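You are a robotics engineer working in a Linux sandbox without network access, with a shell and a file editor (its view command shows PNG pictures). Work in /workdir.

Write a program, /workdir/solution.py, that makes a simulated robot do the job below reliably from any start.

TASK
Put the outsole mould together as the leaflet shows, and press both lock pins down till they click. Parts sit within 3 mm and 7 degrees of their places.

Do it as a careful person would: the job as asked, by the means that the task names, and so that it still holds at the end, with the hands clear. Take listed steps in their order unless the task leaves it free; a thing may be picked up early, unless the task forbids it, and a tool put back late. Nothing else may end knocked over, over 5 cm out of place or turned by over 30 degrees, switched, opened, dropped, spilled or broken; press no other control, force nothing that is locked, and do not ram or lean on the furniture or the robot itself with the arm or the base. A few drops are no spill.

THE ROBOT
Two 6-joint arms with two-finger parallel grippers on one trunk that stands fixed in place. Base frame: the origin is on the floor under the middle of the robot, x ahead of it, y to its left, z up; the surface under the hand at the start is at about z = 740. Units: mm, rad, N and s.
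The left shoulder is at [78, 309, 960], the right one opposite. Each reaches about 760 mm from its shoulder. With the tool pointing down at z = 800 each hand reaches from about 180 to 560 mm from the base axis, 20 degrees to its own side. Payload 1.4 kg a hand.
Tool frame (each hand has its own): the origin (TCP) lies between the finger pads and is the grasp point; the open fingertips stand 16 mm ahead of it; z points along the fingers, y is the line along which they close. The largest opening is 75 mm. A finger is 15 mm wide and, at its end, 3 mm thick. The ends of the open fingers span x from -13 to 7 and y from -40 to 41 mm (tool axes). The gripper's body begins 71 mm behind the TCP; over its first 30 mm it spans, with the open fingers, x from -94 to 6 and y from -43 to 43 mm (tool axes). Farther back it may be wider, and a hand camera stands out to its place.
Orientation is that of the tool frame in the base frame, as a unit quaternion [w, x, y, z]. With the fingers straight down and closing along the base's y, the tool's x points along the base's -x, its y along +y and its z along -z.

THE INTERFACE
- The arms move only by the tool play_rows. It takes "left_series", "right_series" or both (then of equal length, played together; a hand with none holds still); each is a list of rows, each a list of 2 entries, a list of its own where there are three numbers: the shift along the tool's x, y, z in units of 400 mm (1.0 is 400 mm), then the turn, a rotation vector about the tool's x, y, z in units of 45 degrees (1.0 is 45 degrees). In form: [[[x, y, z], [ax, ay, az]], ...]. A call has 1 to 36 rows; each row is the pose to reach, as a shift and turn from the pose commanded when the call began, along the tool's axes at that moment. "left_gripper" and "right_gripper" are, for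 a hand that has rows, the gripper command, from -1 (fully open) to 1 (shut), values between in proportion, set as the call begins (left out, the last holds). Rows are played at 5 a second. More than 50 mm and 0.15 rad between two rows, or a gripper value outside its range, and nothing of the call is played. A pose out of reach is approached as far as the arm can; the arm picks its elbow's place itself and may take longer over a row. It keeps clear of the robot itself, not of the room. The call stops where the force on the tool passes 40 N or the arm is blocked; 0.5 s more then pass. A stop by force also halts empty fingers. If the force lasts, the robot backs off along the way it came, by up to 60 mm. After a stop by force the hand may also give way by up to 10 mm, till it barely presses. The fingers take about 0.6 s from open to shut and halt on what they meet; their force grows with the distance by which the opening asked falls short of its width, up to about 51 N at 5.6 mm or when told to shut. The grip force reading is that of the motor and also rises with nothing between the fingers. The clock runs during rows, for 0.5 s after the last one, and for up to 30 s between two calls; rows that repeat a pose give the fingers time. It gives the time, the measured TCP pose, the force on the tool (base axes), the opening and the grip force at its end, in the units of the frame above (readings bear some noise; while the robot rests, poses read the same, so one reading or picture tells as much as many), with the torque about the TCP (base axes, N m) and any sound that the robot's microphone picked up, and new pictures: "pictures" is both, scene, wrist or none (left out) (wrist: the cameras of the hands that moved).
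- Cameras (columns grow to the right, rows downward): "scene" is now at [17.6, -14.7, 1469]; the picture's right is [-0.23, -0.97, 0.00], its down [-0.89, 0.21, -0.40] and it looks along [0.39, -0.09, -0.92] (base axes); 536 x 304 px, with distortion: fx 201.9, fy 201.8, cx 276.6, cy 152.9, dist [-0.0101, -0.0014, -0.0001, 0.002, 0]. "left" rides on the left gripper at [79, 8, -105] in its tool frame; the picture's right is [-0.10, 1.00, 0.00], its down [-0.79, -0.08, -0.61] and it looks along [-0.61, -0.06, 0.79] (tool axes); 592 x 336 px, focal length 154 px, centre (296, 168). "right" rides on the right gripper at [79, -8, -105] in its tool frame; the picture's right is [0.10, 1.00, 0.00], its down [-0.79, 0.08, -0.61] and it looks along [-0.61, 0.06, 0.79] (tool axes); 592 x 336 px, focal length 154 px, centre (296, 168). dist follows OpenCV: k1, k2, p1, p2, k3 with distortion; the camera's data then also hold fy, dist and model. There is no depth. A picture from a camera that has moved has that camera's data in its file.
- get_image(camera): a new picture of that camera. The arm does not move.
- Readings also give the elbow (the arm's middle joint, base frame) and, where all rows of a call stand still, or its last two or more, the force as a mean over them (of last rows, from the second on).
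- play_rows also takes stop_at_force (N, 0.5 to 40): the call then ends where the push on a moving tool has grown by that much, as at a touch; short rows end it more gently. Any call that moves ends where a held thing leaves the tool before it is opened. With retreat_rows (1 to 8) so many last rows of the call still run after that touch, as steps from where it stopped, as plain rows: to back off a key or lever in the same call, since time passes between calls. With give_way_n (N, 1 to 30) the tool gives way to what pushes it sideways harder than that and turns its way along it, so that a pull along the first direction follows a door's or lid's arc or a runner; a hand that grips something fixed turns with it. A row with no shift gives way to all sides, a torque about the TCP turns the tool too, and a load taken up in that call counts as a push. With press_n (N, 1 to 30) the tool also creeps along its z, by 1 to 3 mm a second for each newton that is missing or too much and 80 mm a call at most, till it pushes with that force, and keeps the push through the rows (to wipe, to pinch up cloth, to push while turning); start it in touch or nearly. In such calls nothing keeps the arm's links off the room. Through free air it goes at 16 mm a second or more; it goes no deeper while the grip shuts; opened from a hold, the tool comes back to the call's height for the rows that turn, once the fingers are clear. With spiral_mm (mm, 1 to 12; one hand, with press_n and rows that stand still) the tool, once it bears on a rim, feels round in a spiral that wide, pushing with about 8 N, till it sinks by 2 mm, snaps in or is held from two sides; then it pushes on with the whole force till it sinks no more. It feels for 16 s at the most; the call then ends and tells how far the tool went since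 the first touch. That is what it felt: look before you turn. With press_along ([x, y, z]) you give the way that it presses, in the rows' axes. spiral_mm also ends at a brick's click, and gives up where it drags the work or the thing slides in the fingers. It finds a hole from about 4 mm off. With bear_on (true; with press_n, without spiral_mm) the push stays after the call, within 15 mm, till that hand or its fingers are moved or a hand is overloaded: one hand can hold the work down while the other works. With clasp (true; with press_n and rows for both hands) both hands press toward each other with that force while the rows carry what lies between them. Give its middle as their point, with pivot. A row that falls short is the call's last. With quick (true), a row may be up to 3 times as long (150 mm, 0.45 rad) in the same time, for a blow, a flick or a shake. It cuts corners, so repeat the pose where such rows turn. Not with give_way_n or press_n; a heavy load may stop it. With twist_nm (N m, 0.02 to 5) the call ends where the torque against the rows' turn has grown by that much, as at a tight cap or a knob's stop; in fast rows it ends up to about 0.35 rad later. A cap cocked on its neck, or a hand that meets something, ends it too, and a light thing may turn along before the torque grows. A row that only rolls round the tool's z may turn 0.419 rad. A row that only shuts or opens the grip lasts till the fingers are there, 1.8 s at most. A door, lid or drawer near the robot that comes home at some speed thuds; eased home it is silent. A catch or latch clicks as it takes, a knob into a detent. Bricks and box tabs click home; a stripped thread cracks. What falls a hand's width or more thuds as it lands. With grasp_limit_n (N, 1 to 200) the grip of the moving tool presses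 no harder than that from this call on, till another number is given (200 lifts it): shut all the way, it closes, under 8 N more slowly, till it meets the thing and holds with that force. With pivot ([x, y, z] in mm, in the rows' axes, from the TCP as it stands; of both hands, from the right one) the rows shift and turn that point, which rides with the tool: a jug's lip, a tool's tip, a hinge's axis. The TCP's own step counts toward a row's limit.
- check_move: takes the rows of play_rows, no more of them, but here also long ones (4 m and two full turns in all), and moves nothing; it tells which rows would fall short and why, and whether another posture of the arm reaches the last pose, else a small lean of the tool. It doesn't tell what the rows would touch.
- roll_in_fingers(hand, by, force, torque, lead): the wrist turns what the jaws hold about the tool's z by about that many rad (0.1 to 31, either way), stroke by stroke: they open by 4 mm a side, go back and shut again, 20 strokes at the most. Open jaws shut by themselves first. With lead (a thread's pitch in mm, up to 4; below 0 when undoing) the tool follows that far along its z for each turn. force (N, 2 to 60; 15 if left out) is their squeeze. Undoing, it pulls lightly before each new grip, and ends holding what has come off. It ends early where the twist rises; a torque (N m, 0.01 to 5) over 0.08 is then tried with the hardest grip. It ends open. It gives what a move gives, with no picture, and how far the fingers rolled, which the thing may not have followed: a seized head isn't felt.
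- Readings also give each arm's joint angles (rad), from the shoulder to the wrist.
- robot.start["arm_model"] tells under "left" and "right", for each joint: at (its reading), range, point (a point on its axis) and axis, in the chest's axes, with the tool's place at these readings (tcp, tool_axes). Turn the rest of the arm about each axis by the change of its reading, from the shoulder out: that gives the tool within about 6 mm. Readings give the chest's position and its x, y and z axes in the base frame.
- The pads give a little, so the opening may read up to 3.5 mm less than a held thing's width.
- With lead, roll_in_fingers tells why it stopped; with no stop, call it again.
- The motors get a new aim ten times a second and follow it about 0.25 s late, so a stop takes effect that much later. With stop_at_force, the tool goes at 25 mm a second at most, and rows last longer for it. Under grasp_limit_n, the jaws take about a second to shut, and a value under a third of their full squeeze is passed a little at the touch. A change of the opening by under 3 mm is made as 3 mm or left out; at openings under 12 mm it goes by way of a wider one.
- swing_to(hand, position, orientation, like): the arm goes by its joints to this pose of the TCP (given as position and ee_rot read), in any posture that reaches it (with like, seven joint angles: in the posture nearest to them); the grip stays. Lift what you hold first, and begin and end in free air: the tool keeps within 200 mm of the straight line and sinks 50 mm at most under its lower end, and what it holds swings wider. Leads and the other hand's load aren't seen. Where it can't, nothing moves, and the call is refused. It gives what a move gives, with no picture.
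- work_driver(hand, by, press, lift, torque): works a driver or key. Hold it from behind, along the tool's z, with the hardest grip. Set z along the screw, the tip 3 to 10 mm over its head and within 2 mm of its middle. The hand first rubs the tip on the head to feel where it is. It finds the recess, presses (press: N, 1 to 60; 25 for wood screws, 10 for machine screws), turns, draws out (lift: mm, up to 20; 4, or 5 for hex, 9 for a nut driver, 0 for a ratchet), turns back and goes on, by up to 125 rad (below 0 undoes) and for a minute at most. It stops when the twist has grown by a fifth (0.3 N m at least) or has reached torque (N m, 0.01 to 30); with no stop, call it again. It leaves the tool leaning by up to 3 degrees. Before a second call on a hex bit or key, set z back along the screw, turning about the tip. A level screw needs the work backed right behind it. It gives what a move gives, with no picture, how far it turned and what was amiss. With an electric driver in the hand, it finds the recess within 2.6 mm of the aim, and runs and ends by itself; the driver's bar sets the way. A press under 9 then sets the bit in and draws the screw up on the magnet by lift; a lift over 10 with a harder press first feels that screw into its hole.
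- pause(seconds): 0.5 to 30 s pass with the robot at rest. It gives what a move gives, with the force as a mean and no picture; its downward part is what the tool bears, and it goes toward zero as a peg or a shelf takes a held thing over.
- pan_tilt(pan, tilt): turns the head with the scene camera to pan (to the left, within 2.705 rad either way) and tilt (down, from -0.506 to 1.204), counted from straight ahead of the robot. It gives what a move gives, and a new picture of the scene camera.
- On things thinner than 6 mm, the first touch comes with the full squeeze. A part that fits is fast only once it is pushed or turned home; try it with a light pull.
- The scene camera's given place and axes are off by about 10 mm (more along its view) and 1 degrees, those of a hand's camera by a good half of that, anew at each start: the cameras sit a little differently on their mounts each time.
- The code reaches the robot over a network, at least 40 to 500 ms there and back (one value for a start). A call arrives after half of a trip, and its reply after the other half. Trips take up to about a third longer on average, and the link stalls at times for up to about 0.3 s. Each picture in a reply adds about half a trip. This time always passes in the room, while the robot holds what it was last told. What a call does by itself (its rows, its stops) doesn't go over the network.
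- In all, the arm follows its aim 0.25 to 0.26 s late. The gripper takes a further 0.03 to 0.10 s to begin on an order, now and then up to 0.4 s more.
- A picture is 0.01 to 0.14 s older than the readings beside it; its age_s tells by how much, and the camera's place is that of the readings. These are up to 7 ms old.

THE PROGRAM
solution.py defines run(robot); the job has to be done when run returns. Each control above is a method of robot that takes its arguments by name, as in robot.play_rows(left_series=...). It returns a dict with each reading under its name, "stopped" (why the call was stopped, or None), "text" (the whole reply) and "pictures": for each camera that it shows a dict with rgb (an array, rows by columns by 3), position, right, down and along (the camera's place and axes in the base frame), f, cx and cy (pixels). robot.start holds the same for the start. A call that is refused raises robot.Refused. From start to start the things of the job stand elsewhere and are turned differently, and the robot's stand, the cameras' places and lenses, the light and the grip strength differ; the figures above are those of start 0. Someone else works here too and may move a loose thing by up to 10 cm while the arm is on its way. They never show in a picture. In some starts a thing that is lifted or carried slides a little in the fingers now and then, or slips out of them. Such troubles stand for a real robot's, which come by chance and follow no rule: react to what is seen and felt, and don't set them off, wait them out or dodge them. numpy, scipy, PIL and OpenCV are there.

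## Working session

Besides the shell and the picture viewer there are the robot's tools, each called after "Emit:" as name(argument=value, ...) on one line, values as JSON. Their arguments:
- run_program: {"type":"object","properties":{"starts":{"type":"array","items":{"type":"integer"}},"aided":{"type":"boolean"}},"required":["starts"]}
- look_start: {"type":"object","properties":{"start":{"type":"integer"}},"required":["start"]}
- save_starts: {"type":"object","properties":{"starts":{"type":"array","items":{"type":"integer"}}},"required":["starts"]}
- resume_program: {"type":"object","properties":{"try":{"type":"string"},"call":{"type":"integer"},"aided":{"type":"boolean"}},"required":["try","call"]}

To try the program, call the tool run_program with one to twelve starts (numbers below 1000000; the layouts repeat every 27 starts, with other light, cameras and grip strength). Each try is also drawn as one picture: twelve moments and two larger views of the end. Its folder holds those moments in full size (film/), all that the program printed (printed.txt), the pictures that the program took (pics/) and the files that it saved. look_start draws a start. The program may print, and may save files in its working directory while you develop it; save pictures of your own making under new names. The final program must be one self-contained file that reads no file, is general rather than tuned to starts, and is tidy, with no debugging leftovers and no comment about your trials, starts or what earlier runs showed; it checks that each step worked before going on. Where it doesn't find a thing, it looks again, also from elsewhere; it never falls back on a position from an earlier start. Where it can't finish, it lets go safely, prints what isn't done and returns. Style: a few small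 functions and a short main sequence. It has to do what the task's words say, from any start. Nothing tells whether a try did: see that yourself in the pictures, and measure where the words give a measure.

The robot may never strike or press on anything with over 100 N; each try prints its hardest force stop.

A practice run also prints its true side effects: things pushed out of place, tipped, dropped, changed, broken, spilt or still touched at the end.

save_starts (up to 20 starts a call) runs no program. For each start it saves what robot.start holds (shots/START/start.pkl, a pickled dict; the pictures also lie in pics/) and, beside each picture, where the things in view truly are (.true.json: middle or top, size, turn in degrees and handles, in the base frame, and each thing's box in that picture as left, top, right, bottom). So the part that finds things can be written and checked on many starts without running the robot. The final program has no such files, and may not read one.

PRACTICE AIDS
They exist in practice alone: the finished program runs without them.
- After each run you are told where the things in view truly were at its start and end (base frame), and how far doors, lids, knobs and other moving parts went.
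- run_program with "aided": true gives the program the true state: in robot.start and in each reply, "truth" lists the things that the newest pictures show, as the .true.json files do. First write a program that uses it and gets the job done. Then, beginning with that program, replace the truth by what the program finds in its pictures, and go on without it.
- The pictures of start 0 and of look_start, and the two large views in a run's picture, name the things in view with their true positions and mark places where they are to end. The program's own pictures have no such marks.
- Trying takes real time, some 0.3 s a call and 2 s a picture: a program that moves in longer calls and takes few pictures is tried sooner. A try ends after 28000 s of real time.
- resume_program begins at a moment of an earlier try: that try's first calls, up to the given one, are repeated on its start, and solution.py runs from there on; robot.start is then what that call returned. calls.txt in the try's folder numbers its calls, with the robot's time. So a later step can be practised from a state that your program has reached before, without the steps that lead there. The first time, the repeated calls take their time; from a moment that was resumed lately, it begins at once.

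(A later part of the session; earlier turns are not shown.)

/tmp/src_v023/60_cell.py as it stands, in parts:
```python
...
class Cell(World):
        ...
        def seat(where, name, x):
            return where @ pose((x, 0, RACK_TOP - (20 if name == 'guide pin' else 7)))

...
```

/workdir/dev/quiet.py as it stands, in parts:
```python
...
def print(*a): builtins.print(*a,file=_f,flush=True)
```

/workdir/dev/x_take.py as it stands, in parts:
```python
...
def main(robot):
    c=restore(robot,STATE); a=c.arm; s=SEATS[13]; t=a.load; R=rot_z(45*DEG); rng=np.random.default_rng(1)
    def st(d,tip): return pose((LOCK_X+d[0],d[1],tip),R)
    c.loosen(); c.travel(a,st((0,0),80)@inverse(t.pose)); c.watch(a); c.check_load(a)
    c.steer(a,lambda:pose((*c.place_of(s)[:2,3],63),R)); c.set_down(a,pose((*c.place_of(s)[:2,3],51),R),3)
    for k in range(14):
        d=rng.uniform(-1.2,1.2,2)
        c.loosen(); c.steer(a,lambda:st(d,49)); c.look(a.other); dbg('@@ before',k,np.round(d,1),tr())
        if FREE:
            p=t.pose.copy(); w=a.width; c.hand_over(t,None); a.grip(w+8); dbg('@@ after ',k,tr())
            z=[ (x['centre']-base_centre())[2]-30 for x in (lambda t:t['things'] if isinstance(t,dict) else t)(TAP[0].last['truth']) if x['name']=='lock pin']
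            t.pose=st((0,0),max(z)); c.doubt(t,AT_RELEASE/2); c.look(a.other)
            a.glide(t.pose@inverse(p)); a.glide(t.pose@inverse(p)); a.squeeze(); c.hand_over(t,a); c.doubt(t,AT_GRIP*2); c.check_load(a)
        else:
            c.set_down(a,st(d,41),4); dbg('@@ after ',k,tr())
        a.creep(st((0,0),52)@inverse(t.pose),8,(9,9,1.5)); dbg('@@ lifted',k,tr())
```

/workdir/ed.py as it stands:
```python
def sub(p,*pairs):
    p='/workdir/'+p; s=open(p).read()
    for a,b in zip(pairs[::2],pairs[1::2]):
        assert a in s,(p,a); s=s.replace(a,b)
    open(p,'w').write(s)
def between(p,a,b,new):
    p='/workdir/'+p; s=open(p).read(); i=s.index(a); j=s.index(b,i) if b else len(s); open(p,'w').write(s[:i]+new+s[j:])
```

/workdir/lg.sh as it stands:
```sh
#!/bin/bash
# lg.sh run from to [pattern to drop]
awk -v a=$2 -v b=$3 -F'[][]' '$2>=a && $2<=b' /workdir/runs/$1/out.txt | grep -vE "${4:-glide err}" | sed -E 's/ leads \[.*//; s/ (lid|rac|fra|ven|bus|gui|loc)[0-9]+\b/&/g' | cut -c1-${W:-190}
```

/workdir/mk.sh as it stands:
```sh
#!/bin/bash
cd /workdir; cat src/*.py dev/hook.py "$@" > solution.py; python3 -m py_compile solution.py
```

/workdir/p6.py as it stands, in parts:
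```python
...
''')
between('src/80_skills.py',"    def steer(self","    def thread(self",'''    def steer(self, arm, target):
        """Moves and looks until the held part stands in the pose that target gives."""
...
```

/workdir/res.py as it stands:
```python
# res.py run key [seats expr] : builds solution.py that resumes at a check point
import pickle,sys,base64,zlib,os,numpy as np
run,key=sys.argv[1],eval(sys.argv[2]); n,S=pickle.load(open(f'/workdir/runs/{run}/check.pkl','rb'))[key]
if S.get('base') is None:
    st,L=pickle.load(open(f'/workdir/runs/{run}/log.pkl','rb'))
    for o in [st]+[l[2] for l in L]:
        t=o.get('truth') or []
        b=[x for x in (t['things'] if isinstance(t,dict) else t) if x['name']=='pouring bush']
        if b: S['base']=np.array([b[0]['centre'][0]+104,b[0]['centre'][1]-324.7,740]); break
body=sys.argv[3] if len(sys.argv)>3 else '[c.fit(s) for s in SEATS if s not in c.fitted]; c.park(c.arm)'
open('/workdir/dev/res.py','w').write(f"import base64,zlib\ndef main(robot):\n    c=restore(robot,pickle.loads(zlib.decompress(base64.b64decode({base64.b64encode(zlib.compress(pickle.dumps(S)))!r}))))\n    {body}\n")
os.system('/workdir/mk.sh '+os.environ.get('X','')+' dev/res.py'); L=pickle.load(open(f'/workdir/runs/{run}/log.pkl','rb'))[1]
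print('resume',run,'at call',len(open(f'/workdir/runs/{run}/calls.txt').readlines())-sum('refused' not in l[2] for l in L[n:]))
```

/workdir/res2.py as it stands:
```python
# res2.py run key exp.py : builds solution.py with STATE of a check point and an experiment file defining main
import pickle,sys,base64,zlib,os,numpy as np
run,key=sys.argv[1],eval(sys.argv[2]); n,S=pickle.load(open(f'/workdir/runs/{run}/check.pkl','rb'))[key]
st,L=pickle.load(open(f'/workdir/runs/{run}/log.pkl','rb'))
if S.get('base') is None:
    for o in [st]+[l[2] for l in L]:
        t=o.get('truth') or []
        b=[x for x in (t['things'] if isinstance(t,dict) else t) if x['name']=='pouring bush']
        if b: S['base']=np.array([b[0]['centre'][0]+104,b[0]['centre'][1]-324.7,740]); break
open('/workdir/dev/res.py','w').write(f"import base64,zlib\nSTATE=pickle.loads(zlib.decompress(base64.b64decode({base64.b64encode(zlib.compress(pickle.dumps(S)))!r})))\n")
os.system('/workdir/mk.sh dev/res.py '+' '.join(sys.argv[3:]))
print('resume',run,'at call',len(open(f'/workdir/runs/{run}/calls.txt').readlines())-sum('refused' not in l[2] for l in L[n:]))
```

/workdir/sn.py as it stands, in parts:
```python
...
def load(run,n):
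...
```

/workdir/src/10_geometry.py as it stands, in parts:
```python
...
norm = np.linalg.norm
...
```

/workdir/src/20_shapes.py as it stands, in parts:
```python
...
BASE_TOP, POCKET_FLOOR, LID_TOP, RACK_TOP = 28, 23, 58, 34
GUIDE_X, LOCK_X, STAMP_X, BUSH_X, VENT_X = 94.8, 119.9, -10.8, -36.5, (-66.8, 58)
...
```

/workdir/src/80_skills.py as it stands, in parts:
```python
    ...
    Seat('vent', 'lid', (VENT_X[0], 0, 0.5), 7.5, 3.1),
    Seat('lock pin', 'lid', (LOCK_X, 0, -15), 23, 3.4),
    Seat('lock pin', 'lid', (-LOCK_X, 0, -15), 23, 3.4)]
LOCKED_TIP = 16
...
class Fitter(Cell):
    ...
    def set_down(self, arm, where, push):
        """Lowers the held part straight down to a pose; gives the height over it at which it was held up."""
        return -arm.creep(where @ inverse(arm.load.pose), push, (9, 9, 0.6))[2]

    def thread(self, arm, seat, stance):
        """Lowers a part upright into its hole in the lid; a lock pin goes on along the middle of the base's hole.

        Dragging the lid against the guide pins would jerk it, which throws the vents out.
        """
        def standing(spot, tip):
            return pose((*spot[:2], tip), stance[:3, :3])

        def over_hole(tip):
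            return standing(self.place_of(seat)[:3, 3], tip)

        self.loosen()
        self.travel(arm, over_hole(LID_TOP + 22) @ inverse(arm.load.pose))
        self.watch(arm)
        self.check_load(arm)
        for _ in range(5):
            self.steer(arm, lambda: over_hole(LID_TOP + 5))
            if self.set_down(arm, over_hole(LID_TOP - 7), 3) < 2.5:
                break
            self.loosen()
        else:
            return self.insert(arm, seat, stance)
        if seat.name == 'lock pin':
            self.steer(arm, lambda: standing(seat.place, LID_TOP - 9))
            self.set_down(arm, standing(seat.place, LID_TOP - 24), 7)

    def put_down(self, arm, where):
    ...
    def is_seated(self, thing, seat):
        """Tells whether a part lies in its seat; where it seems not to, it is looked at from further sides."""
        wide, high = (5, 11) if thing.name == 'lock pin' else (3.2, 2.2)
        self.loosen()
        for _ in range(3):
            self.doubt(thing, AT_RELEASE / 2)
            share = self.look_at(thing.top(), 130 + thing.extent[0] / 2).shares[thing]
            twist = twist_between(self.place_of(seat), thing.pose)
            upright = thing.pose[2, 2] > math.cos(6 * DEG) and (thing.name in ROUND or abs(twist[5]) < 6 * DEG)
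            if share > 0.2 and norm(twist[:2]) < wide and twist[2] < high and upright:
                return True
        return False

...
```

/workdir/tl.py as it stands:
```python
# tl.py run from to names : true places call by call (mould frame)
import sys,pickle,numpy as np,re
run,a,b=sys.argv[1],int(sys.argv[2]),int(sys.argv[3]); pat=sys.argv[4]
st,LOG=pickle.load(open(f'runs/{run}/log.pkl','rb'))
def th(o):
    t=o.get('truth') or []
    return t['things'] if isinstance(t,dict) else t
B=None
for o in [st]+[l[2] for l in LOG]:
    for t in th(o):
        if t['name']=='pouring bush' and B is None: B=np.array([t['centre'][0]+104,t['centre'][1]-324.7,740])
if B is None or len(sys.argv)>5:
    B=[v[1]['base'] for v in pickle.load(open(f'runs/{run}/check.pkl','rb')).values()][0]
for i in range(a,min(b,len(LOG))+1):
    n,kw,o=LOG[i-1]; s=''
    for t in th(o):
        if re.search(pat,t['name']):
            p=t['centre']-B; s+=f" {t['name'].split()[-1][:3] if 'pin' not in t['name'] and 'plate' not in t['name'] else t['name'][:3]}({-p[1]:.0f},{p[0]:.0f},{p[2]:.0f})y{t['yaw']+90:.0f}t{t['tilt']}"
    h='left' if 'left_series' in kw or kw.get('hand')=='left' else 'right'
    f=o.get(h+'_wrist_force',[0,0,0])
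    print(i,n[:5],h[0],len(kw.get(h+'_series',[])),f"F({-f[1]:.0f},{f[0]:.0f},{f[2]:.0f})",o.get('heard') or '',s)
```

```bash
cd /workdir && grep -E "@@|TROU" runs/059_start2/out.txt | cut -c1-200
```

```text
[40] @@ before 0 [0. 1.1] fr(-1,0,39)t0 li(0,-0,65)t0 ve(58,1,60)t0y-150 gu(94,-0,40)t2 bu(-36,0,63)t0y-75 lo(119,1,50)t1 
[41] @@ after 0 fr(-1,0,39)t0 li(0,-0,65)t0 ve(58,1,60)t0y-150 gu(94,-0,40)t1 bu(-36,0,63)t0y-75 lo(117,1,43)t4 
[51] @@ lifted 0 fr(-1,0,39)t0 li(0,-0,65)t0 ve(58,-0,60)t0y-150 gu(94,-0,40)t0 bu(-36,0,63)t0y-75 lo(119,-0,52)t2 
[58] @@ before 1 [-0.9 1.1] fr(-1,0,39)t0 li(0,-0,65)t0 ve(58,1,60)t0y-150 gu(94,-0,40)t1 bu(-36,0,63)t0y-75 lo(119,1,48)t3 
[59] @@ after 1 fr(0,-0,39)t0 li(0,-0,65)t0 ve(58,1,60)t0y-150 gu(94,-0,40)t1 bu(-36,0,63)t0y-75 lo(119,1,43)t2 
[70] @@ lifted 1 fr(0,-0,39)t0 li(0,-0,65)t0 ve(58,1,60)t0y-150 gu(94,-0,40)t1 bu(-36,0,63)t0y-75 lo(119,1,52)t1 
[75] @@ before 2 [-0.5 -0.2] fr(0,-0,39)t0 li(0,-0,65)t0 ve(58,1,60)t0y-150 gu(94,-0,40)t1 bu(-36,0,63)t0y-75 lo(119,-0,51)t1 
[76] @@ after 2 fr(0,-0,39)t0 li(0,-0,65)t0 ve(58,1,60)t0y-150 gu(94,-0,40)t1 bu(-36,0,63)t0y-75 lo(119,-0,43)t1 
[86] @@ lifted 2 fr(0,-0,39)t0 li(0,-0,65)t0 ve(58,-0,60)t0y-150 gu(94,-0,40)t0 bu(-36,0,63)t0y-75 lo(120,-0,51)t2 
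[99] @@ before 3 [0.8 -0.2] fr(0,-0,39)t0 li(0,-0,65)t0 ve(58,-0,60)t0y-150 gu(94,-0,40)t0 bu(-36,0,63)t0y-75 lo(120,-0,50)t1 
[100] @@ after 3 fr(0,-0,39)t0 li(0,-0,65)t0 ve(58,-0,60)t0y-150 gu(94,-0,40)t0 bu(-36,0,63)t0y-75 lo(119,1,43)t1 
[110] @@ lifted 3 fr(0,-0,39)t0 li(0,-0,65)t0 ve(58,-0,60)t0y-150 gu(94,-0,40)t0 bu(-36,0,63)t0y-75 lo(120,1,54)t1 
[116] @@ before 4 [0.1 -1.1] fr(0,-0,39)t0 li(0,-0,65)t0 ve(58,-0,60)t0y-150 gu(94,-0,40)t0 bu(-36,0,63)t0y-76 lo(119,-0,50)t1 
[117] @@ after 4 fr(0,-0,39)t0 li(0,-0,65)t0 ve(58,-0,60)t0y-150 gu(94,-0,40)t0 bu(-36,0,63)t0y-76 lo(119,-0,43)t1 
[128] @@ lifted 4 fr(0,-0,39)t0 li(0,-0,65)t0 ve(58,-0,60)t0y-150 gu(94,-0,40)t0 bu(-36,0,63)t0y-76 lo(120,-0,52)t1 
[135] @@ before 5 [0.6 0.1] fr(0,-0,39)t0 li(0,-0,65)t0 ve(58,-0,60)t0y-150 gu(94,-0,40)t0 bu(-36,0,63)t0y-75 lo(120,1,49)t1 
[136] @@ after 5 fr(0,-0,39)t0 li(0,-0,65)t0 ve(58,-0,60)t0y-150 gu(94,-0,40)t0 bu(-36,0,63)t0y-75 lo(119,1,43)t2 
[147] @@ lifted 5 fr(0,-0,39)t0 li(0,-0,65)t0 ve(58,-0,60)t0y-150 gu(94,-0,40)t0 bu(-36,0,63)t0y-76 lo(120,-0,52)t1 
[154] @@ before 6 [-0.4 0.7] fr(0,-0,39)t0 li(1,-0,65)t0 ve(59,1,60)t0y-150 gu(94,-0,40)t0 bu(-35,0,63)t0y-75 lo(120,1,50)t1 
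[155] @@ after 6 fr(0,-0,39)t0 li(1,-0,65)t0 ve(59,1,60)t0y-150 gu(94,-0,40)t0 bu(-35,0,63)t0y-75 lo(120,1,43)t2 
[165] @@ lifted 6 fr(0,-0,39)t0 li(1,-0,65)t0 ve(59,1,60)t0y-150 gu(94,-0,40)t0 bu(-35,0,63)t0y-75 lo(120,1,54)t1 
[172] @@ before 7 [-0.5 -0.1] fr(0,-0,39)t0 li(1,-0,65)t0 ve(59,1,60)t0y-150 gu(94,-0,40)t0 bu(-35,0,63)t0y-75 lo(121,-0,50)t1 
[173] @@ after 7 fr(0,-0,39)t0 li(1,-0,65)t0 ve(59,1,60)t0y-150 gu(94,-0,40)t0 bu(-35,0,63)t0y-75 lo(120,1,43)t2 
[184] @@ lifted 7 fr(0,-0,39)t0 li(1,-0,65)t0 ve(59,-0,60)t0y-150 gu(94,-0,40)t0 bu(-35,0,63)t0y-76 lo(121,-0,52)t1 
[190] @@ before 8 [-0.9 -0.2] fr(0,-0,39)t0 li(1,-0,65)t0 ve(59,-0,60)t0y-150 gu(94,-0,40)t0 bu(-35,0,63)t0y-76 lo(119,-1,49)t2 
[191] @@ after 8 fr(0,-0,39)t0 li(1,-0,65)t0 ve(59,-0,60)t0y-150 gu(94,-0,40)t0 bu(-35,0,63)t0y-76 lo(120,-0,43)t1 
[202] @@ lifted 8 fr(0,-0,39)t0 li(0,-0,65)t0 ve(58,-0,60)t0y-150 gu(94,-0,40)t0 bu(-36,0,63)t0y-76 lo(119,-0,53)t1 
[207] @@ before 9 [-0.7 -0.6] fr(0,-0,39)t0 li(0,-0,65)t0 ve(58,-0,60)t0y-150 gu(94,-0,40)t0 bu(-36,0,63)t0y-76 lo(119,-0,50)t1 
[208] @@ after 9 fr(0,-0,39)t0 li(0,-0,65)t0 ve(58,-0,60)t0y-150 gu(94,-0,40)t0 bu(-36,0,63)t0y-76 lo(119,-0,43)t1 
[220] @@ lifted 9 fr(0,-0,39)t0 li(0,-0,65)t0 ve(58,-0,60)t0y-150 gu(94,-0,40)t0 bu(-36,0,63)t0y-76 lo(120,-0,52)t2 
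[225] @@ before 10 [0.6 -0.5] fr(0,-0,39)t0 li(0,-0,65)t0 ve(58,-0,60)t0y-150 gu(94,-0,40)t0 bu(-36,0,63)t0y-76 lo(120,-0,51)t1 
[226] @@ after 10 fr(0,-0,39)t0 li(0,-0,65)t0 ve(58,-0,60)t0y-150 gu(94,-0,40)t0 bu(-36,0,63)t0y-76 lo(120,-0,43)t1 
[237] @@ lifted 10 fr(0,-0,39)t0 li(0,-0,65)t0 ve(58,-0,60)t0y-150 gu(94,-0,40)t0 bu(-35,0,63)t0y-76 lo(120,1,53)t1 
[244] @@ before 11 [-0. 1.2] fr(0,-0,39)t0 li(1,-0,65)t0 ve(59,1,60)t0y-150 gu(94,-0,40)t0 bu(-35,0,63)t0y-75 lo(120,1,49)t1 
[245] @@ after 11 fr(0,-0,39)t0 li(1,-0,65)t0 ve(59,1,60)t0y-150 gu(94,-0,40)t0 bu(-35,0,63)t0y-75 lo(120,1,43)t3 
[256] @@ lifted 11 fr(0,-0,39)t0 li(1,-0,65)t0 ve(59,-0,60)t0y-150 gu(94,-0,40)t0 bu(-35,0,63)t0y-76 lo(120,-0,53)t1 
[266] @@ before 12 [1.1 0.5] fr(0,-0,39)t0 li(1,-0,65)t0 ve(59,-0,60)t0y-150 gu(94,-0,40)t0 bu(-35,0,63)t0y-75 lo(120,1,49)t1 
[267] @@ after 12 fr(0,-0,39)t0 li(1,-0,65)t0 ve(59,-0,60)t0y-150 gu(94,-0,40)t0 bu(-35,0,63)t0y-75 lo(120,-0,43)t2 
[282] @@ lifted 12 fr(0,-0,39)t0 li(1,-0,65)t0 ve(59,1,60)t0y-150 gu(94,-0,40)t0 bu(-35,0,63)t0y-75 lo(120,1,55)t1 
[287] @@ before 13 [0.1 -0.5] fr(0,-0,39)t0 li(1,-0,65)t0 ve(59,1,60)t0y-150 gu(94,-0,40)t0 bu(-35,0,63)t0y-75 lo(120,1,54)t2 
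[288] @@ after 13 fr(0,-0,39)t0 li(1,-0,65)t0 ve(59,1,60)t0y-150 gu(94,-0,40)t0 bu(-35,0,63)t0y-75 lo(120,-0,43)t2 
[298] @@ lifted 13 fr(0,-0,39)t0 li(1,-0,65)t0 ve(59,-0,60)t0y-150 gu(94,-0,40)t0 bu(-35,0,63)t0y-75 lo(121,-1,52)t2 
```

```bash
cd /workdir && sed -i 's/^FREE=1/FREE=0/; s/range(14)/range(16)/' dev/x_take.py && python3 res2.py 057_start2 "('thread',13)" dev/x_take.py
```

```text
resume 057_start2 at call 710
```

Emit:
resume_program(try="057_start2", call=710, aided=true)

```text
start 2: the program ran to its end; ended at 1850 s after 279 calls; force stops 0; side effects: md lock0 is still touched; picture: runs/060_start2/film.png
truly, at the start (base frame, mm): heel tread plate middle [327.0, -238.0, 752.0], turned 88.0 degrees; arch tread plate middle [425.0, -214.0, 747.0], turned -75.0 degrees; ball tread plate middle [515.0, -224.0, 747.0], turned 112.0 degrees; toe tread plate middle [489.0, -101.0, 747.0], turned -133.0 degrees; size stamp middle [595.0, -74.0, 750.0], turned 149.0 degrees; heel filler middle [609.0, -196.0, 745.0], turned -7.0 degrees; mould frame middle [377.0, 0.0, 751.0], turned 79.0 degrees; mould lid middle [478.0, 348.0, 755.0], turned 1.0 degrees; guide pin middle [567.0, 435.0, 782.0], turned -90.0 degrees; air vent middle [353.0, 435.0, 776.0], turned -90.0 degrees; air vent middle [319.0, 435.0, 776.0], turned -90.0 degrees; pouring bush middle [393.0, 435.0, 779.0], turned -90.0 degrees; lock pin middle [274.0, 246.0, 750.0], turned 136.0 degrees; lock pin middle [550.0, 280.0, 750.0], turned 58.0 degrees; mould leaflet middle [731.0, 49.0, 873.0], turned -90.0 degrees
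truly, at the end (base frame, mm): mould frame middle [497.0, 110.0, 779.0], turned -90.0 degrees; mould lid middle [497.0, 110.0, 805.0], turned -90.0 degrees; guide pin middle [497.0, 16.0, 780.0], turned -124.0 degrees; air vent middle [390.0, 164.0, 747.0], turned -96.0 degrees; pouring bush middle [498.0, 145.0, 803.0], turned -76.0 degrees; lock pin middle [497.0, -9.0, 821.0], turned 121.0 degrees; lock pin middle [312.0, 319.0, 750.0], turned 91.0 degrees; mould leaflet middle [731.0, 49.0, 873.0], turned -90.0 degrees
```

```bash
cd /workdir && grep -E "@@|TROU" runs/060_start2/out.txt | cut -c1-200
```

```text
[36] @@ before 0 [0. 1.1] fr(0,-0,39)t0 li(0,1,65)t0 ve(58,1,60)t0y-150 gu(94,-0,40)t1 bu(-36,1,63)t0y-75 lo(120,1,53)t1 
[41] @@ after 0 fr(0,-0,39)t0 li(0,-0,65)t0 ve(58,1,60)t0y-150 gu(94,-0,40)t0 bu(-36,0,63)t0y-75 lo(120,-0,43)t2 
[44] @@ lifted 0 fr(0,-0,39)t0 li(0,-0,65)t0 ve(58,1,60)t0y-150 gu(94,-0,40)t0 bu(-36,0,63)t0y-75 lo(120,-0,55)t1 
[49] @@ before 1 [-0.9 1.1] fr(0,-0,39)t0 li(1,-0,65)t0 ve(58,1,60)t0y-150 gu(94,-0,40)t0 bu(-35,0,63)t0y-75 lo(121,-0,52)t2 
[61] @@ after 1 fr(0,-0,39)t0 li(0,-0,65)t0 ve(58,1,60)t0y-150 gu(94,-0,40)t0 bu(-36,0,63)t0y-76 lo(119,-0,42)t1 
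[64] @@ lifted 1 fr(0,-0,39)t0 li(0,-0,65)t0 ve(58,1,60)t0y-150 gu(94,-0,40)t0 bu(-36,1,63)t0y-75 lo(120,1,54)t1 
[69] @@ before 2 [-0.5 -0.2] fr(0,-0,39)t0 li(0,1,65)t0 ve(58,1,60)t0y-150 gu(94,-0,40)t0 bu(-36,1,63)t0y-75 lo(120,1,53)t1 
[74] @@ after 2 fr(0,-0,39)t0 li(0,-0,65)t0 ve(58,1,60)t0y-150 gu(94,-0,40)t0 bu(-36,1,63)t0y-75 lo(120,-0,43)t1 
[76] @@ lifted 2 fr(0,-0,39)t0 li(0,-0,65)t0 ve(58,1,60)t0y-150 gu(94,-0,40)t0 bu(-36,0,63)t0y-76 lo(119,-0,52)t1 
[83] @@ before 3 [0.8 -0.2] fr(0,-0,39)t0 li(0,-0,65)t0 ve(58,1,60)t0y-150 gu(94,-0,40)t0 bu(-36,0,63)t0y-75 lo(120,-0,48)t2 
[87] @@ after 3 fr(0,-0,39)t0 li(0,-0,65)t0 ve(58,1,60)t0y-150 gu(94,-0,40)t0 bu(-36,0,63)t0y-76 lo(120,-0,42)t1 
[89] @@ lifted 3 fr(0,-0,39)t0 li(0,-0,65)t0 ve(58,-0,60)t0y-150 gu(94,-0,40)t0 bu(-36,0,63)t0y-76 lo(119,-1,52)t2 
[94] @@ before 4 [0.1 -1.1] fr(0,-0,39)t0 li(0,-0,65)t0 ve(58,-0,60)t0y-150 gu(94,-0,40)t0 bu(-36,0,63)t0y-76 lo(120,-0,51)t1 
[99] @@ after 4 fr(0,-0,39)t0 li(0,-0,65)t0 ve(58,-0,60)t0y-150 gu(94,-0,40)t0 bu(-36,0,63)t0y-76 lo(120,-0,43)t1 
[102] @@ lifted 4 fr(0,-0,39)t0 li(0,-0,65)t0 ve(58,-0,60)t0y-150 gu(94,-0,40)t0 bu(-36,0,63)t0y-76 lo(120,-0,52)t1 
[109] @@ before 5 [0.6 0.1] fr(0,-0,39)t0 li(0,-0,65)t0 ve(58,-0,60)t0y-150 gu(94,-0,40)t0 bu(-36,0,63)t0y-76 lo(120,1,50)t1 
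[122] @@ after 5 fr(0,-0,39)t0 li(1,1,65)t0 ve(59,1,60)t0y-150 gu(94,-0,40)t1 bu(-35,1,63)t0y-75 lo(120,1,42)t1 
[124] @@ lifted 5 fr(0,-0,39)t0 li(1,-0,65)t0 ve(59,-0,60)t0y-150 gu(94,-0,40)t0 bu(-35,1,63)t0y-76 lo(119,-0,53)t1 
[129] @@ before 6 [-0.4 0.7] fr(0,-0,39)t0 li(1,-0,65)t0 ve(59,1,60)t0y-150 gu(94,-0,40)t0 bu(-35,1,63)t0y-76 lo(120,1,50)t2 
[140] @@ after 6 fr(0,-0,39)t0 li(1,-0,65)t0 ve(59,1,60)t0y-150 gu(94,-0,40)t0 bu(-35,1,63)t0y-75 lo(120,1,42)t2 
[142] @@ lifted 6 fr(0,-0,39)t0 li(1,1,65)t0 ve(59,1,60)t0y-150 gu(94,1,40)t1 bu(-35,1,63)t0y-75 lo(119,1,53)t1 
[147] @@ before 7 [-0.5 -0.1] fr(0,-0,39)t0 li(1,1,65)t0 ve(58,1,60)t0y-150 gu(94,-0,40)t0 bu(-35,1,63)t0y-75 lo(119,1,50)t1 
[152] @@ after 7 fr(0,-0,39)t0 li(0,-0,65)t0 ve(58,1,60)t0y-150 gu(94,-0,40)t0 bu(-35,1,63)t0y-75 lo(120,1,43)t1 
[154] @@ lifted 7 fr(0,-0,39)t0 li(0,-0,65)t0 ve(58,1,60)t0y-150 gu(94,-0,40)t0 bu(-35,1,63)t0y-76 lo(119,-0,52)t1 
[159] @@ before 8 [-0.9 -0.2] fr(0,-0,39)t0 li(1,-0,65)t0 ve(58,1,60)t0y-150 gu(94,-0,40)t0 bu(-35,1,63)t0y-76 lo(119,-0,52)t1 
[164] @@ after 8 fr(0,-0,39)t0 li(1,1,65)t0 ve(58,1,60)t0y-150 gu(94,-0,40)t0 bu(-35,1,63)t0y-75 lo(119,-0,43)t1 
[166] @@ lifted 8 fr(0,-0,39)t0 li(0,-0,65)t0 ve(58,-0,60)t0y-150 gu(94,-0,40)t0 bu(-36,1,63)t0y-76 lo(119,-0,53)t1 
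[172] @@ before 9 [-0.7 -0.6] fr(0,-0,39)t0 li(0,-0,65)t0 ve(58,1,60)t0y-150 gu(94,-0,40)t0 bu(-36,1,63)t0y-76 lo(119,-0,51)t1 
[177] @@ after 9 fr(0,-0,39)t0 li(0,-0,65)t0 ve(58,1,60)t0y-150 gu(94,-0,40)t0 bu(-36,1,63)t0y-76 lo(119,-0,42)t0 
[179] @@ lifted 9 fr(0,-0,39)t0 li(0,-0,65)t0 ve(58,-0,60)t0y-150 gu(94,-0,40)t0 bu(-36,1,63)t0y-76 lo(119,-0,54)t0 
[184] @@ before 10 [0.6 -0.5] fr(0,-0,39)t0 li(0,-0,65)t0 ve(58,-0,60)t0y-150 gu(94,-0,40)t0 bu(-36,1,63)t0y-76 lo(120,-0,51)t0 
[190] @@ after 10 fr(0,-0,39)t0 li(0,-0,65)t0 ve(58,-0,60)t0y-150 gu(94,-0,40)t0 bu(-36,1,63)t0y-76 lo(119,-0,43)t1 
[193] @@ lifted 10 fr(0,-0,39)t0 li(0,-0,65)t0 ve(58,-0,60)t0y-150 gu(94,-0,40)t0 bu(-36,1,63)t0y-76 lo(120,-0,54)t1 
[200] @@ before 11 [-0. 1.2] fr(0,-0,39)t0 li(1,1,65)t0 ve(59,1,60)t0y-150 gu(94,-0,40)t0 bu(-35,1,63)t0y-75 lo(120,1,50)t1 
[204] @@ after 11 fr(0,-0,39)t0 li(1,1,65)t0 ve(59,1,60)t0y-150 gu(94,-0,40)t1 bu(-35,1,63)t0y-75 lo(120,1,42)t2 
[206] @@ lifted 11 fr(0,-0,39)t0 li(0,-0,65)t0 ve(58,1,60)t0y-150 gu(94,-0,40)t0 bu(-35,1,63)t0y-76 lo(120,1,54)t1 
[223] @@ before 12 [1.1 0.5] fr(0,-0,39)t0 li(1,-0,65)t0 ve(59,1,60)t0y-150 gu(94,-0,40)t0 bu(-35,1,63)t0y-75 lo(121,1,49)t2 
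[236] @@ after 12 fr(0,-0,39)t0 li(1,-0,65)t0 ve(59,1,60)t0y-150 gu(95,-0,40)t1 bu(-35,1,63)t0y-75 lo(121,2,48)t1 
[238] @@ lifted 12 fr(0,-0,39)t0 li(1,-0,65)t0 ve(59,1,60)t0y-150 gu(94,-0,40)t1 bu(-35,1,63)t0y-76 lo(120,-0,52)t2 
[244] @@ before 13 [0.1 -0.5] fr(0,-0,39)t0 li(1,-0,65)t0 ve(59,1,60)t0y-150 gu(94,-0,40)t1 bu(-35,1,63)t0y-75 lo(120,1,52)t1 
[250] @@ after 13 fr(0,-0,39)t0 li(1,-0,65)t0 ve(22,76,7)t90y45 gu(94,-0,40)t0 bu(-35,1,63)t0y-76 lo(119,-0,43)t1 
[252] @@ lifted 13 fr(0,-0,39)t0 li(1,-0,65)t0 ve(22,76,7)t90y45 gu(94,-0,40)t0 bu(-35,1,63)t0y-76 lo(119,-1,52)t1 
[259] @@ before 14 [-0.8 1.1] fr(0,-0,39)t0 li(1,-0,65)t0 gu(94,-0,40)t0 ve(-54,-107,7)t90y-96 bu(-35,1,63)t0y-76 lo(119,1,49)t1 
[263] @@ after 14 fr(0,-0,39)t0 li(1,-0,65)t0 gu(94,-0,40)t0 ve(-54,-107,7)t90y-96 bu(-35,1,63)t0y-76 lo(119,1,43)t1 
[265] @@ lifted 14 fr(0,-0,39)t0 li(0,1,65)t0 gu(94,-0,40)t0 ve(-54,-107,7)t90y-96 bu(-35,1,63)t0y-76 lo(119,1,54)t1 
[272] @@ before 15 [0. -0.9] fr(0,-0,39)t0 li(0,-0,65)t0 gu(94,-0,40)t0 ve(-54,-107,7)t90y-96 bu(-35,1,63)t0y-76 lo(119,-0,50)t1 
[277] @@ after 15 fr(0,-0,39)t0 li(0,-0,65)t0 gu(94,-0,40)t0 ve(-54,-107,7)t90y-96 bu(-35,1,63)t0y-76 lo(119,1,43)t1 
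[279] @@ lifted 15 fr(0,-0,39)t0 li(0,-0,65)t0 gu(94,-0,40)t0 ve(-54,-107,7)t90y-96 bu(-35,1,63)t0y-76 lo(119,-0,51)t1 
```

```bash
cd /workdir && python3 tl.py 060_start2 234 250 "vent|lid|frame|lock|guide" 1 | sed 's/loc(-208[^ ]*//'; W=300 ./lg.sh 060_start2 224 251 "xxx"
```

```text
[236]  creep 13 [-0.2 -0.6 3.4] lock pin [121. 0.5 46. ] up [-0.1 -0.1] yaw 44.9 err [-0.3 -1.5 -1. ] -0.4,-0.6,47 -0.5,0.2,46 0.0,-0.7,45F0.7 -0.2,-0.5,45 0.3,-0.3,46F1.1 0.1,-0.7,45F1.8 -0.1,-0.5,45F2.5 -0.5,-1.2,44F3.2 -0.3,-0.4,45F1.6 -0.1,-0.5,45F2.3 -0.8,-1.1,44F3.1 -0.2,-0.6,44F3.5
[236] @@ after 12 fr(0,-0,39)t0 li(1,-0,65)t0 ve(59,1,60)t0y-150 gu(95,-0,40)t1 bu(-35,1,63)t0y-75 lo(121,2,48)t1 
[238]  creep 2 [-0.7 -0. -1.1] lock pin [118.8 -0.6 49.7] up [0.3 0.4] yaw 45.0 err [-1.3 -0.3 -1.3] -0.7,-0.0,51
[238] @@ lifted 12 fr(0,-0,39)t0 li(1,-0,65)t0 ve(59,1,60)t0y-150 gu(94,-0,40)t1 bu(-35,1,63)t0y-76 lo(120,-0,52)t2 
[239]  glide err [0.3 1. 1. ] [0. -0. -0.] F [-0.1 0.4 1.5] lock pin [120.4 0.5 50. ] up [-0. -0.] yaw 45.0 err [-0.9 -1.5 -1. ]
[241]  creep 2 [0.1 0.3 0.3] lock pin [120.5 0.4 50. ] up [-0. -0.1] yaw 45.0 err [0.2 -0.6 -1. ] 0.1,0.3,49
[242] look r [203. -93. 152.] inn [-0.1 -0. 0. ] bas87 gui100 fra14 lid77 loc92 q3 0.9 | lock pin [120.3 0.2 50.2] up [0.1 0.1] yaw 45.0 err [0.1 -0.7 -0.8]
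[243] look l [110. -8. 106.] inn [0.1 0.8 0.6] bas70 ven61 gui59 fra13 lid34 loc67 q3 0.3 | lock pin [119.9 0.6 50. ] up [0.2 0. ] yaw 45.0 err [-0.2 -0.4 -1. ]
[243] == steered lock pin [119.9 0.6 50. ] up [0.2 0. ] yaw 45.0 err [-0.2 -0.4 -1. ] 
[244] look r [203. -93. 152.] inn [-0. -0. 0.] bas86 gui100 fra17 lid78 loc92 q3 0.9 | lock pin [119.7 0.5 50.1] up [0.3 0.1] yaw 45.0 err [-0.4 -0.5 -0.9]
[244] @@ before 13 [0.1 -0.5] fr(0,-0,39)t0 li(1,-0,65)t0 ve(59,1,60)t0y-150 gu(94,-0,40)t1 bu(-35,1,63)t0y-75 lo(120,1,52)t1 
[250]  creep 6 [-0.6 -0.3 0.4] lock pin [119. -0.5 41.4] up [0.2 0.1] yaw 45.1 err [-0.2 -0.5 -0.6] -0.5,0.4,49 0.3,0.6,46 0.4,1.1,47 -0.5,-1.2,42F0.7 -0.6,-0.3,41
[250] @@ after 13 fr(0,-0,39)t0 li(1,-0,65)t0 ve(22,76,7)t90y45 gu(94,-0,40)t0 bu(-35,1,63)t0y-76 lo(119,-0,43)t1 Traceback (most recent call last):
  File "/workdir/tl.py", line 13, in <module>
    B=[v[1]['base'] for v in pickle.load(open(f'runs/{run}/check.pkl','rb')).values()][0]
      ~~~~~~~~~~~~~~~~~~~~~~~~~~~~~~~~~~~~~~~~~~~~~~~~~~~~~~~~~~~~~~~~~~~~~~~~~~~~~~~~^^^
IndexError: list index out of range
```

```bash
cd /workdir && sed -i "s/^    B=\[v\[1\]\['base'\].*/    B=np.array([float(x) for x in sys.argv[5].split(',')]) if len(sys.argv)>5 and ',' in sys.argv[5] else [v[1]['base'] for v in pickle.load(open(f'runs\/{run}\/check.pkl','rb')).values()][0]/" tl.py; python3 tl.py 060_start2 243 251 "vent|lid|frame|lock|guide" 497,109.7,740 | sed 's/loc(-209[^ ]*//'; grep -n "md_lock\|md lock" -r runs/*/printed.txt | head -3
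```

```text
243 play_ l 1 F(1,2,1)   fra(-0,0,39)y0t0 lid(1,0,65)y0t0 ven(59,1,60)y-60t0 gui(94,0,40)y-34t1 loc(120,1,82)y210t1 
244 play_ r 1 F(0,-1,1)   fra(-0,0,39)y0t0 lid(1,0,65)y0t0 ven(59,1,60)y-60t0 gui(94,0,40)y-34t1 loc(120,1,82)y210t1 
245 play_ l 2 F(-0,1,2)   fra(-0,0,39)y0t0 lid(1,0,65)y0t0 ven(59,1,60)y-60t0 gui(94,0,40)y-34t1 loc(120,0,80)y210t1 
246 play_ l 2 F(0,0,2)   fra(-0,0,39)y0t0 lid(1,0,65)y0t0 ven(59,1,60)y-60t0 gui(94,0,40)y-34t1 loc(121,0,78)y210t1 
247 play_ l 2 F(-2,-2,2)   fra(-0,0,39)y0t0 lid(1,0,65)y0t0 ven(59,1,60)y-60t0 gui(94,0,40)y-34t1 loc(120,0,77)y210t1 
248 play_ l 2 F(-0,-2,1)   fra(-0,-1,39)y0t0 lid(1,0,65)y-1t0 ven(59,0,60)y-60t0 gui(94,0,40)y-34t1 loc(120,-1,74)y210t1 
249 play_ l 2 F(-1,-2,2)   fra(-0,0,39)y0t0 lid(1,0,65)y0t0 ven(25,72,7)y136t90 gui(94,0,40)y-34t0 loc(119,0,73)y211t1 
250 swing l 0 F(0,0,0)   fra(-0,0,39)y0t0 lid(1,0,65)y0t0 ven(22,76,7)y135t90 gui(94,0,40)y-34t0 loc(119,0,73)y211t1 
251 play_ l 2 F(1,0,-3)   fra(-0,0,39)y0t0 lid(1,0,65)y-1t0 ven(22,76,7)y135t90 gui(94,0,40)y-34t0 loc(119,-1,82)y211t1 
```

```bash
cd /workdir && python3 - <<'E'
from ed import *
sub('src/80_skills.py',
"(LOCK_X, 0, -15), 23, 3.4)","(LOCK_X, 0, -7), 15, 3.4)","(-LOCK_X, 0, -15), 23, 3.4)","(-LOCK_X, 0, -7), 15, 3.4)",
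"""            self.set_down(arm, standing(seat.place, LID_TOP - 24), 7)
""","",
"(5, 11) if thing.name","(5, 5.5) if thing.name",
'''"""Lowers a part upright into its hole in the lid; a lock pin goes on along the middle of the base's hole.

        Dragging the lid against the guide pins would jerk it, which throws the vents out.
        """''','''"""Lowers a part upright into its hole in the lid; a lock pin is then centred over the base's hole.

        Jerking the lid throws the vents out, so a lock pin is left to drop into its lock by itself.
        """''')
E
cat core.py; python3 dry.py "lock pin" 0 4; python3 an.py 050_start4 050_start0; W=250 ./lg.sh 050_start4 655 700 | head -30
```

```text
import glob,pickle,sys,time
for f in sorted(glob.glob('/workdir/src/*.py')): exec(compile(open(f).read(),f,'exec'))
from mont import mont
np.set_printoptions(precision=2,suppress=True,linewidth=190)
def drawview(world,view,things,scale=2,gain=1.3,meas=False):
    im=cv2.resize(np.clip(view.rgb[...,::-1]*gain,0,255).astype(np.uint8),None,fx=scale,fy=scale,interpolation=cv2.INTER_CUBIC)
    for t in things:
        rows,tones=world.visible_edges(view,t) if t else world.finger_edges(view)
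        if not len(rows): continue
        px=view.pixels(rows[:,0]); r,n,o,c,s=world.measure(view,t,world.covariance,0)
        for (x,y),oo,cc in zip(px,o,c):
            cv2.circle(im,(int(((x+.5)*scale-.5)*16),int(((y+.5)*scale-.5)*16)),12,(0,255,0) if cc>.3 and abs(oo)<1 else (0,0,255),-1,cv2.LINE_AA,4)
    return im
def robot2world(B): return pose((0,0,-740),rot_z(90*DEG))@pose((-B[0],-B[1]-12,0))
0 [547 -89] loc l40/40c19>[ 122 -220](6s) o32w20t0.0 r-35/55c8 o32w20t-0.0 q-1.1 | loc DRAG from [-220  241] hit-3 l45/45c29>[ 122 -220](7s) o26w7t-0.3 r-35/55c8 o32w20t-0.0 q-0.8
4 [547 -89] loc DRAG from [-296  202] hit-3 hit-2 l45/45c23>[  94 -246](5s) o19w7t0.3 r-35/55c8 o32w20t-0.0 q-1.1 | loc l0/0c15>[-325 -246](6s) o19w7t0.0 l-35/55c8 o32w20t-0.0 q-1.1
## 050_start4

59:0 stamp lc10w11p-5/-5>T <67 the stamp is not where it was> rc4w11p25/25 ok | 145:1 arch rc4w37p25/25 ok | 179:2 heel rc9w43p35/35 slid@197 ok | 214:3 ball rc10w59p-10/-10 ok | 247:4 toe rc25w32p40/40>T rc10w57p25/25 ok | 304:5 filler rc5w24p30/30 x@331 ok | 350:6 guide pin lc10w10p35/35 <353 the guide pin is not where it was> lc10w10p35/35 ok rc5w10p35/35 ok | 419:7 guide pin lc5w10p35/35 ok | 448:8 frame rc8w7p20/20 ok | 489:9 lid rc9w36p45/45 x@520 x@532 x@544 ok | 568:10 vent rc8w13p45/45 ok | 596:11 vent lc6w13p35/35 ok | 627:12 bush lc6w24p40/40 ok | 662:13 lock pin DRAG@666 <666 no hand can reach the lock pin> DRAG@681 <681 no hand can reach the lock pin> DRAG@688 <688 no hand can reach the lock pin> DRAG@699 <699 no hand can reach the lock pin> DRAG@706 <706 no hand can reach the lock pin> DRAG@713 <713 no hand can reach the lock pin> DRAG@733 <733 no hand can reach the lock pin> DRAG@759 <759 no hand can reach the lock pin> <762 the lock pin is not in its place>
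## 050_start0

361:0 stamp rc5w11p35/35 ok | 393:1 arch rc7w37p25/25 ok | 431:2 heel rc16w45p30/30>T lc10w43p40/40 ok | 490:3 ball rc9w60p25/25 ok | 528:4 toe rc17w57p15/15>T rc10w57p-15/-15 x@579 x@592 slid@596 x@604 ok | 622:5 filler rc5w24p30/30 ok | 657:6 guide pin lc10w10p55/55 ok | 693:7 guide pin lc4w10p30/30 ok | 725:8 frame rc8w7p25/25 ok | 762:9 lid lc12w13p50/50 x@798 x@815 <829 something is in the way of the left hand> lc12w13p50/50 ok UNSEATED@884 rc5w36p29/25 <887 the lid is not where it was> <982 the lid is not to be found> <1077 the lid is not to be found> <1172 the lid is not to be found> <1274 the lid is not to be found> <1382 the lid is not to be found> <1385 the lid is not in its place>
[656] look l [-41. -7. 79.] inn [-2. 0.2 -1.8] bas45 ven0 ven0 bus73 gui58 gui88 fra20 lid36 q3 -0.4 | bush [-37.2 -0.7 52.2] up [0.2 -0.3] yaw 60.3 err [-1.4 -1.8 1.2]
[656] == sunk True [-0.6 -0.3 1.2] true err [-1.4 -1.8 1.2] yaw -15 tilt 4
[657]  grip 30.7 moved [-0.8 -1.1 -1.9] w 30.6 T [-41.5 -8.2 77.6]
[660] look l [-41. -8. 106.] inn [0.2 -0.2 0.3] bas48 ven0 ven0 bus79 gui100 gui81 fra9 lid38 q3 -0.5 | 
[662] look l [-34. 4. 124.] inn [0.6 -0.1 0.4] bas43 ven0 ven0 bus81 gui69 gui81 fra4 lid31 q3 -0.3 | 
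[662] == seated True bush [-37.4 -1.1 51.9] yaw 60.4 up [2. 2.4] true err [-1.3 -2.6 1.9] yaw -15 tilt 0
[662] ===== done bush [-36. 0.7 51.1] yaw -0.3 up [0.1 -0.7] true err [-0.3 -1.5 1.1] yaw -15 tilt 0
[662] ===== 13 lock pin t 1463.1
[664] look l [-295. 123. 112.] inn [-2.4 0.8 1.2] bas72 rac74 q3 -0.3 | 
[666] look l [-275. 149. 106.] inn [0.6 -0.8 -1. ] rac53 q3 -0.6 | 
[666]  recognise [-256. 254. 0.] lock pin@-42:0.66 lock pin@-102:0.33 lock pin@155:0.31 -> lock pin [-297.9 204.1 10.1] yaw 50.0 up [36.8 43.9] true err [-3.2 3.8 0. ] yaw 134 tilt 90
[666] == no plan lock pin [-298.3 206.6 10.1] yaw -133.7 up [41.1 39.9] true err [-1.4 4.2 0. ] yaw 134 tilt 90
[666] == drag lock pin [-298.3 206.6 10.1] yaw -133.7 up [41.1 39.9] true err [-1.4 4.2 0. ] yaw 134 tilt 90
[666] TROUBLE no hand can reach the lock pin
[666] == recover 74.9
[671] look l [-296. 71. 169.] inn [0.3 -1.5 2.4] bas59 rac81 ven0 gui80 fra10 lid44 q3 -0.4 | 
[673] look l [-365. 102. 140.] inn [-2. 0.4 -0.4] bas47 rac79 fra21 lid36 q3 -0.4 | 
[676] look r [481. 17. 69.] inn [-0.7 0.9 -0.7] q3 -0.2 | 
[678] look r [478. -14. 89.] inn [-0.1 -0.2 -0.2] bas64 q3 -0.2 | 
[681] look l [-211. 74. 138.] inn [1.8 0.1 -1.5] bas53 rac69 q3 -0.4 | 
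[681]  recognise [-263. 252. 0.] lock pin@-46:0.82 lock pin@80:0.56 lock pin@126:0.33 -> lock pin [-300.9 204.3 10.1] yaw 50.0 up [36.8 43.9] true err [-6.3 4.1 0. ] yaw 134 tilt 90
[681] == no plan lock pin [-300.9 207.7 10.1] yaw -141.0 up [41.7 39.3] true err [-3.6 5. 0.1] yaw 134 tilt 90
[681] == drag lock pin [-300.9 207.7 10.1] yaw -141.0 up [41.7 39.3] true err [-3.6 5. 0.1] yaw 134 tilt 90
[681] TROUBLE no hand can reach the lock pin
[681] == recover 74.9
[686] look l [-294. 122. 108.] inn [-0.9 0.2 -0.1] bas74 rac76 q3 -0.3 | 
[688] look l [-288. 76. 140.] inn [0.4 -1.5 0.4] bas63 rac68 fra16 lid35 q3 -0.1 | 
[688]  recognise [-256. 253. 0.] lock pin@-48:0.82 lock pin@-92:0.31 lock pin@117:0.30 -> lock pin [-298.7 203.1 10.1] yaw 50.0 up [36.8 43.9] true err [-4.1 2.9 0. ] yaw 134 tilt 90
[688] == no plan lock pin [-298.7 206.4 10.1] yaw -136.6 up [41.5 39.5] true err [-1.5 3.7 0.1] yaw 134 tilt 90
[688] == drag lock pin [-298.7 206.4 10.1] yaw -136.6 up [41.5 39.5] true err [-1.5 3.7 0.1] yaw 134 tilt 90
```

View /workdir/runs/050_start4/o0688.jpg

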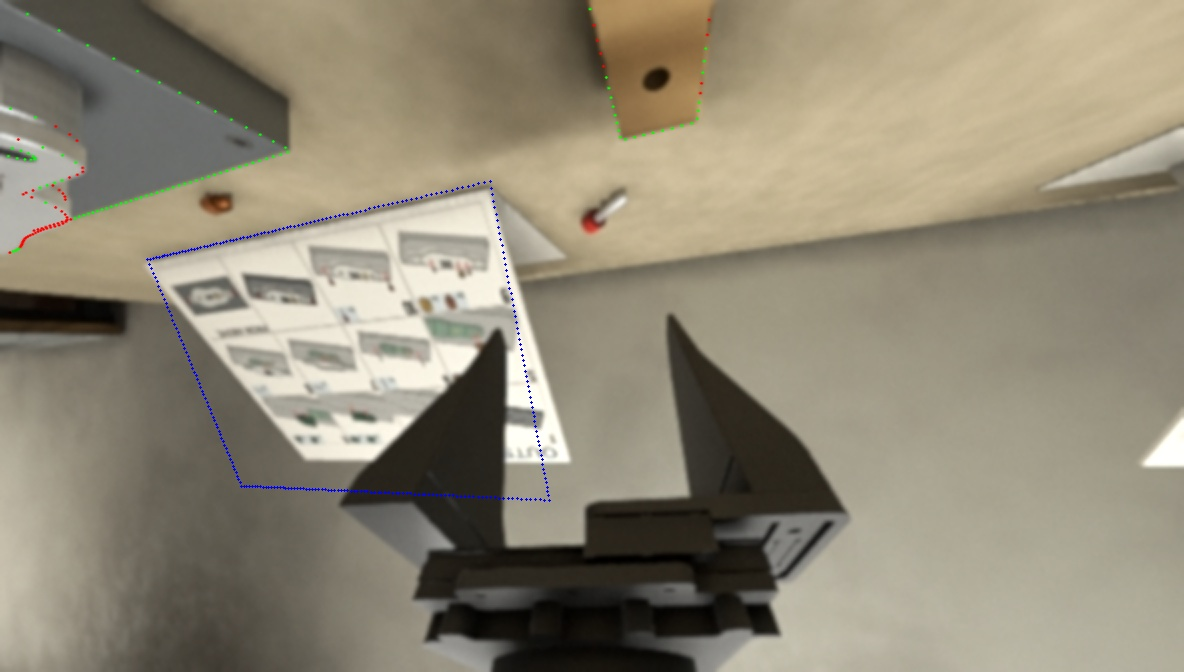

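```bash
cd /workdir && cat sn.py; python3 - <<'E'
import json,glob,numpy as np
for n in range(20):
    T={}
    for f in glob.glob(f'shots/{n}/pics/*.true.json'):
        for x in json.load(open(f))['things']: T[x['name'],tuple(x.get('centre',()))]=x
    s=''
    for x in T.values():
        if 'centre' in x and x['name'] in('lock pin','heel tread plate','arch tread plate','ball tread plate','toe tread plate','size stamp','heel filler','mould frame','mould lid'):
            c=np.array(x['centre'][:2]); d=min(np.linalg.norm(c-(60,300)),np.linalg.norm(c-(60,-300)))
            if d>590: s+=f" {x['name']}{tuple(int(v) for v in c)} y{x['yaw']:.0f} d{d:.0f};"
    print(n,s)
E
```

```text
from core import *
import core,functools
class Fake:
    Refused=Exception
    def __init__(s,st): s.start=st
@functools.lru_cache(2)
def files(run): return pickle.load(open(f'/workdir/runs/{run}/log.pkl','rb')),pickle.load(open(f'/workdir/runs/{run}/snap.pkl','rb'))
def load(run,n):
    (st,L),S=files(run); S=S[n]; c=[x for x in (globals().get('Fitter'),globals().get('Cell')) if x][0](Fake(st)); A={a.name:a for a in c.arms}
    for t in list(c.things): c.remove(t)
    for name,where,h in S['things']:
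        t=c.add(name,where.copy(),np.zeros(6)); t.holder=A.get(h)
        if h: A[h].load=t
    c.base=c.things[0]; c.covariance=np.float64(S['cov'])
    for h,d in S['arms'].items():
        A[h].__dict__.update({k:({kk:vv.copy() for kk,vv in v.items()} if k=='errors' else v) for k,v in d.items()}); A[h].aim=A[h].angles
    a=A[S['arm']]; c.arm=a
    return c,a,View(a,L[n-1][2]['pictures'][a.name])
def ortho(v,M,z,w,h,res):
    u,t=np.meshgrid((np.arange(int(w*res))+.5)/res-w/2,-((np.arange(int(h*res))+.5)/res-h/2))
    P=moved(M,np.stack([u,t,np.full_like(u,z)],-1)); return np.clip(sampled(v.rgb,v.pixels(P))[...,::-1]*150/np.exp(v.arm.table_light),0,255).astype(np.uint8)
def crop(c,v,point,things,half=45,scale=6):
    im=drawview(c,v,[t for t in things if t.prisms[0].tone],scale); x,y=np.int32(v.pixels(np.array(point,float))*scale); im=np.pad(im,((half*scale,)*2,(half*scale,)*2,(0,0)))
    return im[y:y+2*half*scale,x:x+2*half*scale]
0  lock pin(763, 113) y-56 d727; lock pin(678, 110) y-117 d647;
1  arch tread plate(670, -346) y153 d612;
2 
3  lock pin(696, 323) y-152 d636;
4  toe tread plate(644, -88) y155 d621; lock pin(771, 185) y44 d720;
5  ball tread plate(691, -198) y-69 d639;
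6  heel tread plate(654, -361) y176 d597; lock pin(658, 225) y-6 d603;
7  heel tread plate(669, -284) y30 d609;
8 
9 
10  toe tread plate(655, -260) y-22 d596;
11  heel tread plate(714, -195) y-29 d662;
12  heel tread plate(645, -183) y101 d597; ball tread plate(642, 41) y75 d637;
13 
14  heel filler(662, 129) y74 d626; lock pin(733, 386) y-66 d678;
15  heel tread plate(706, -281) y34 d646; arch tread plate(645, -56) y-45 d634;
16 
17 
18 
19 
```

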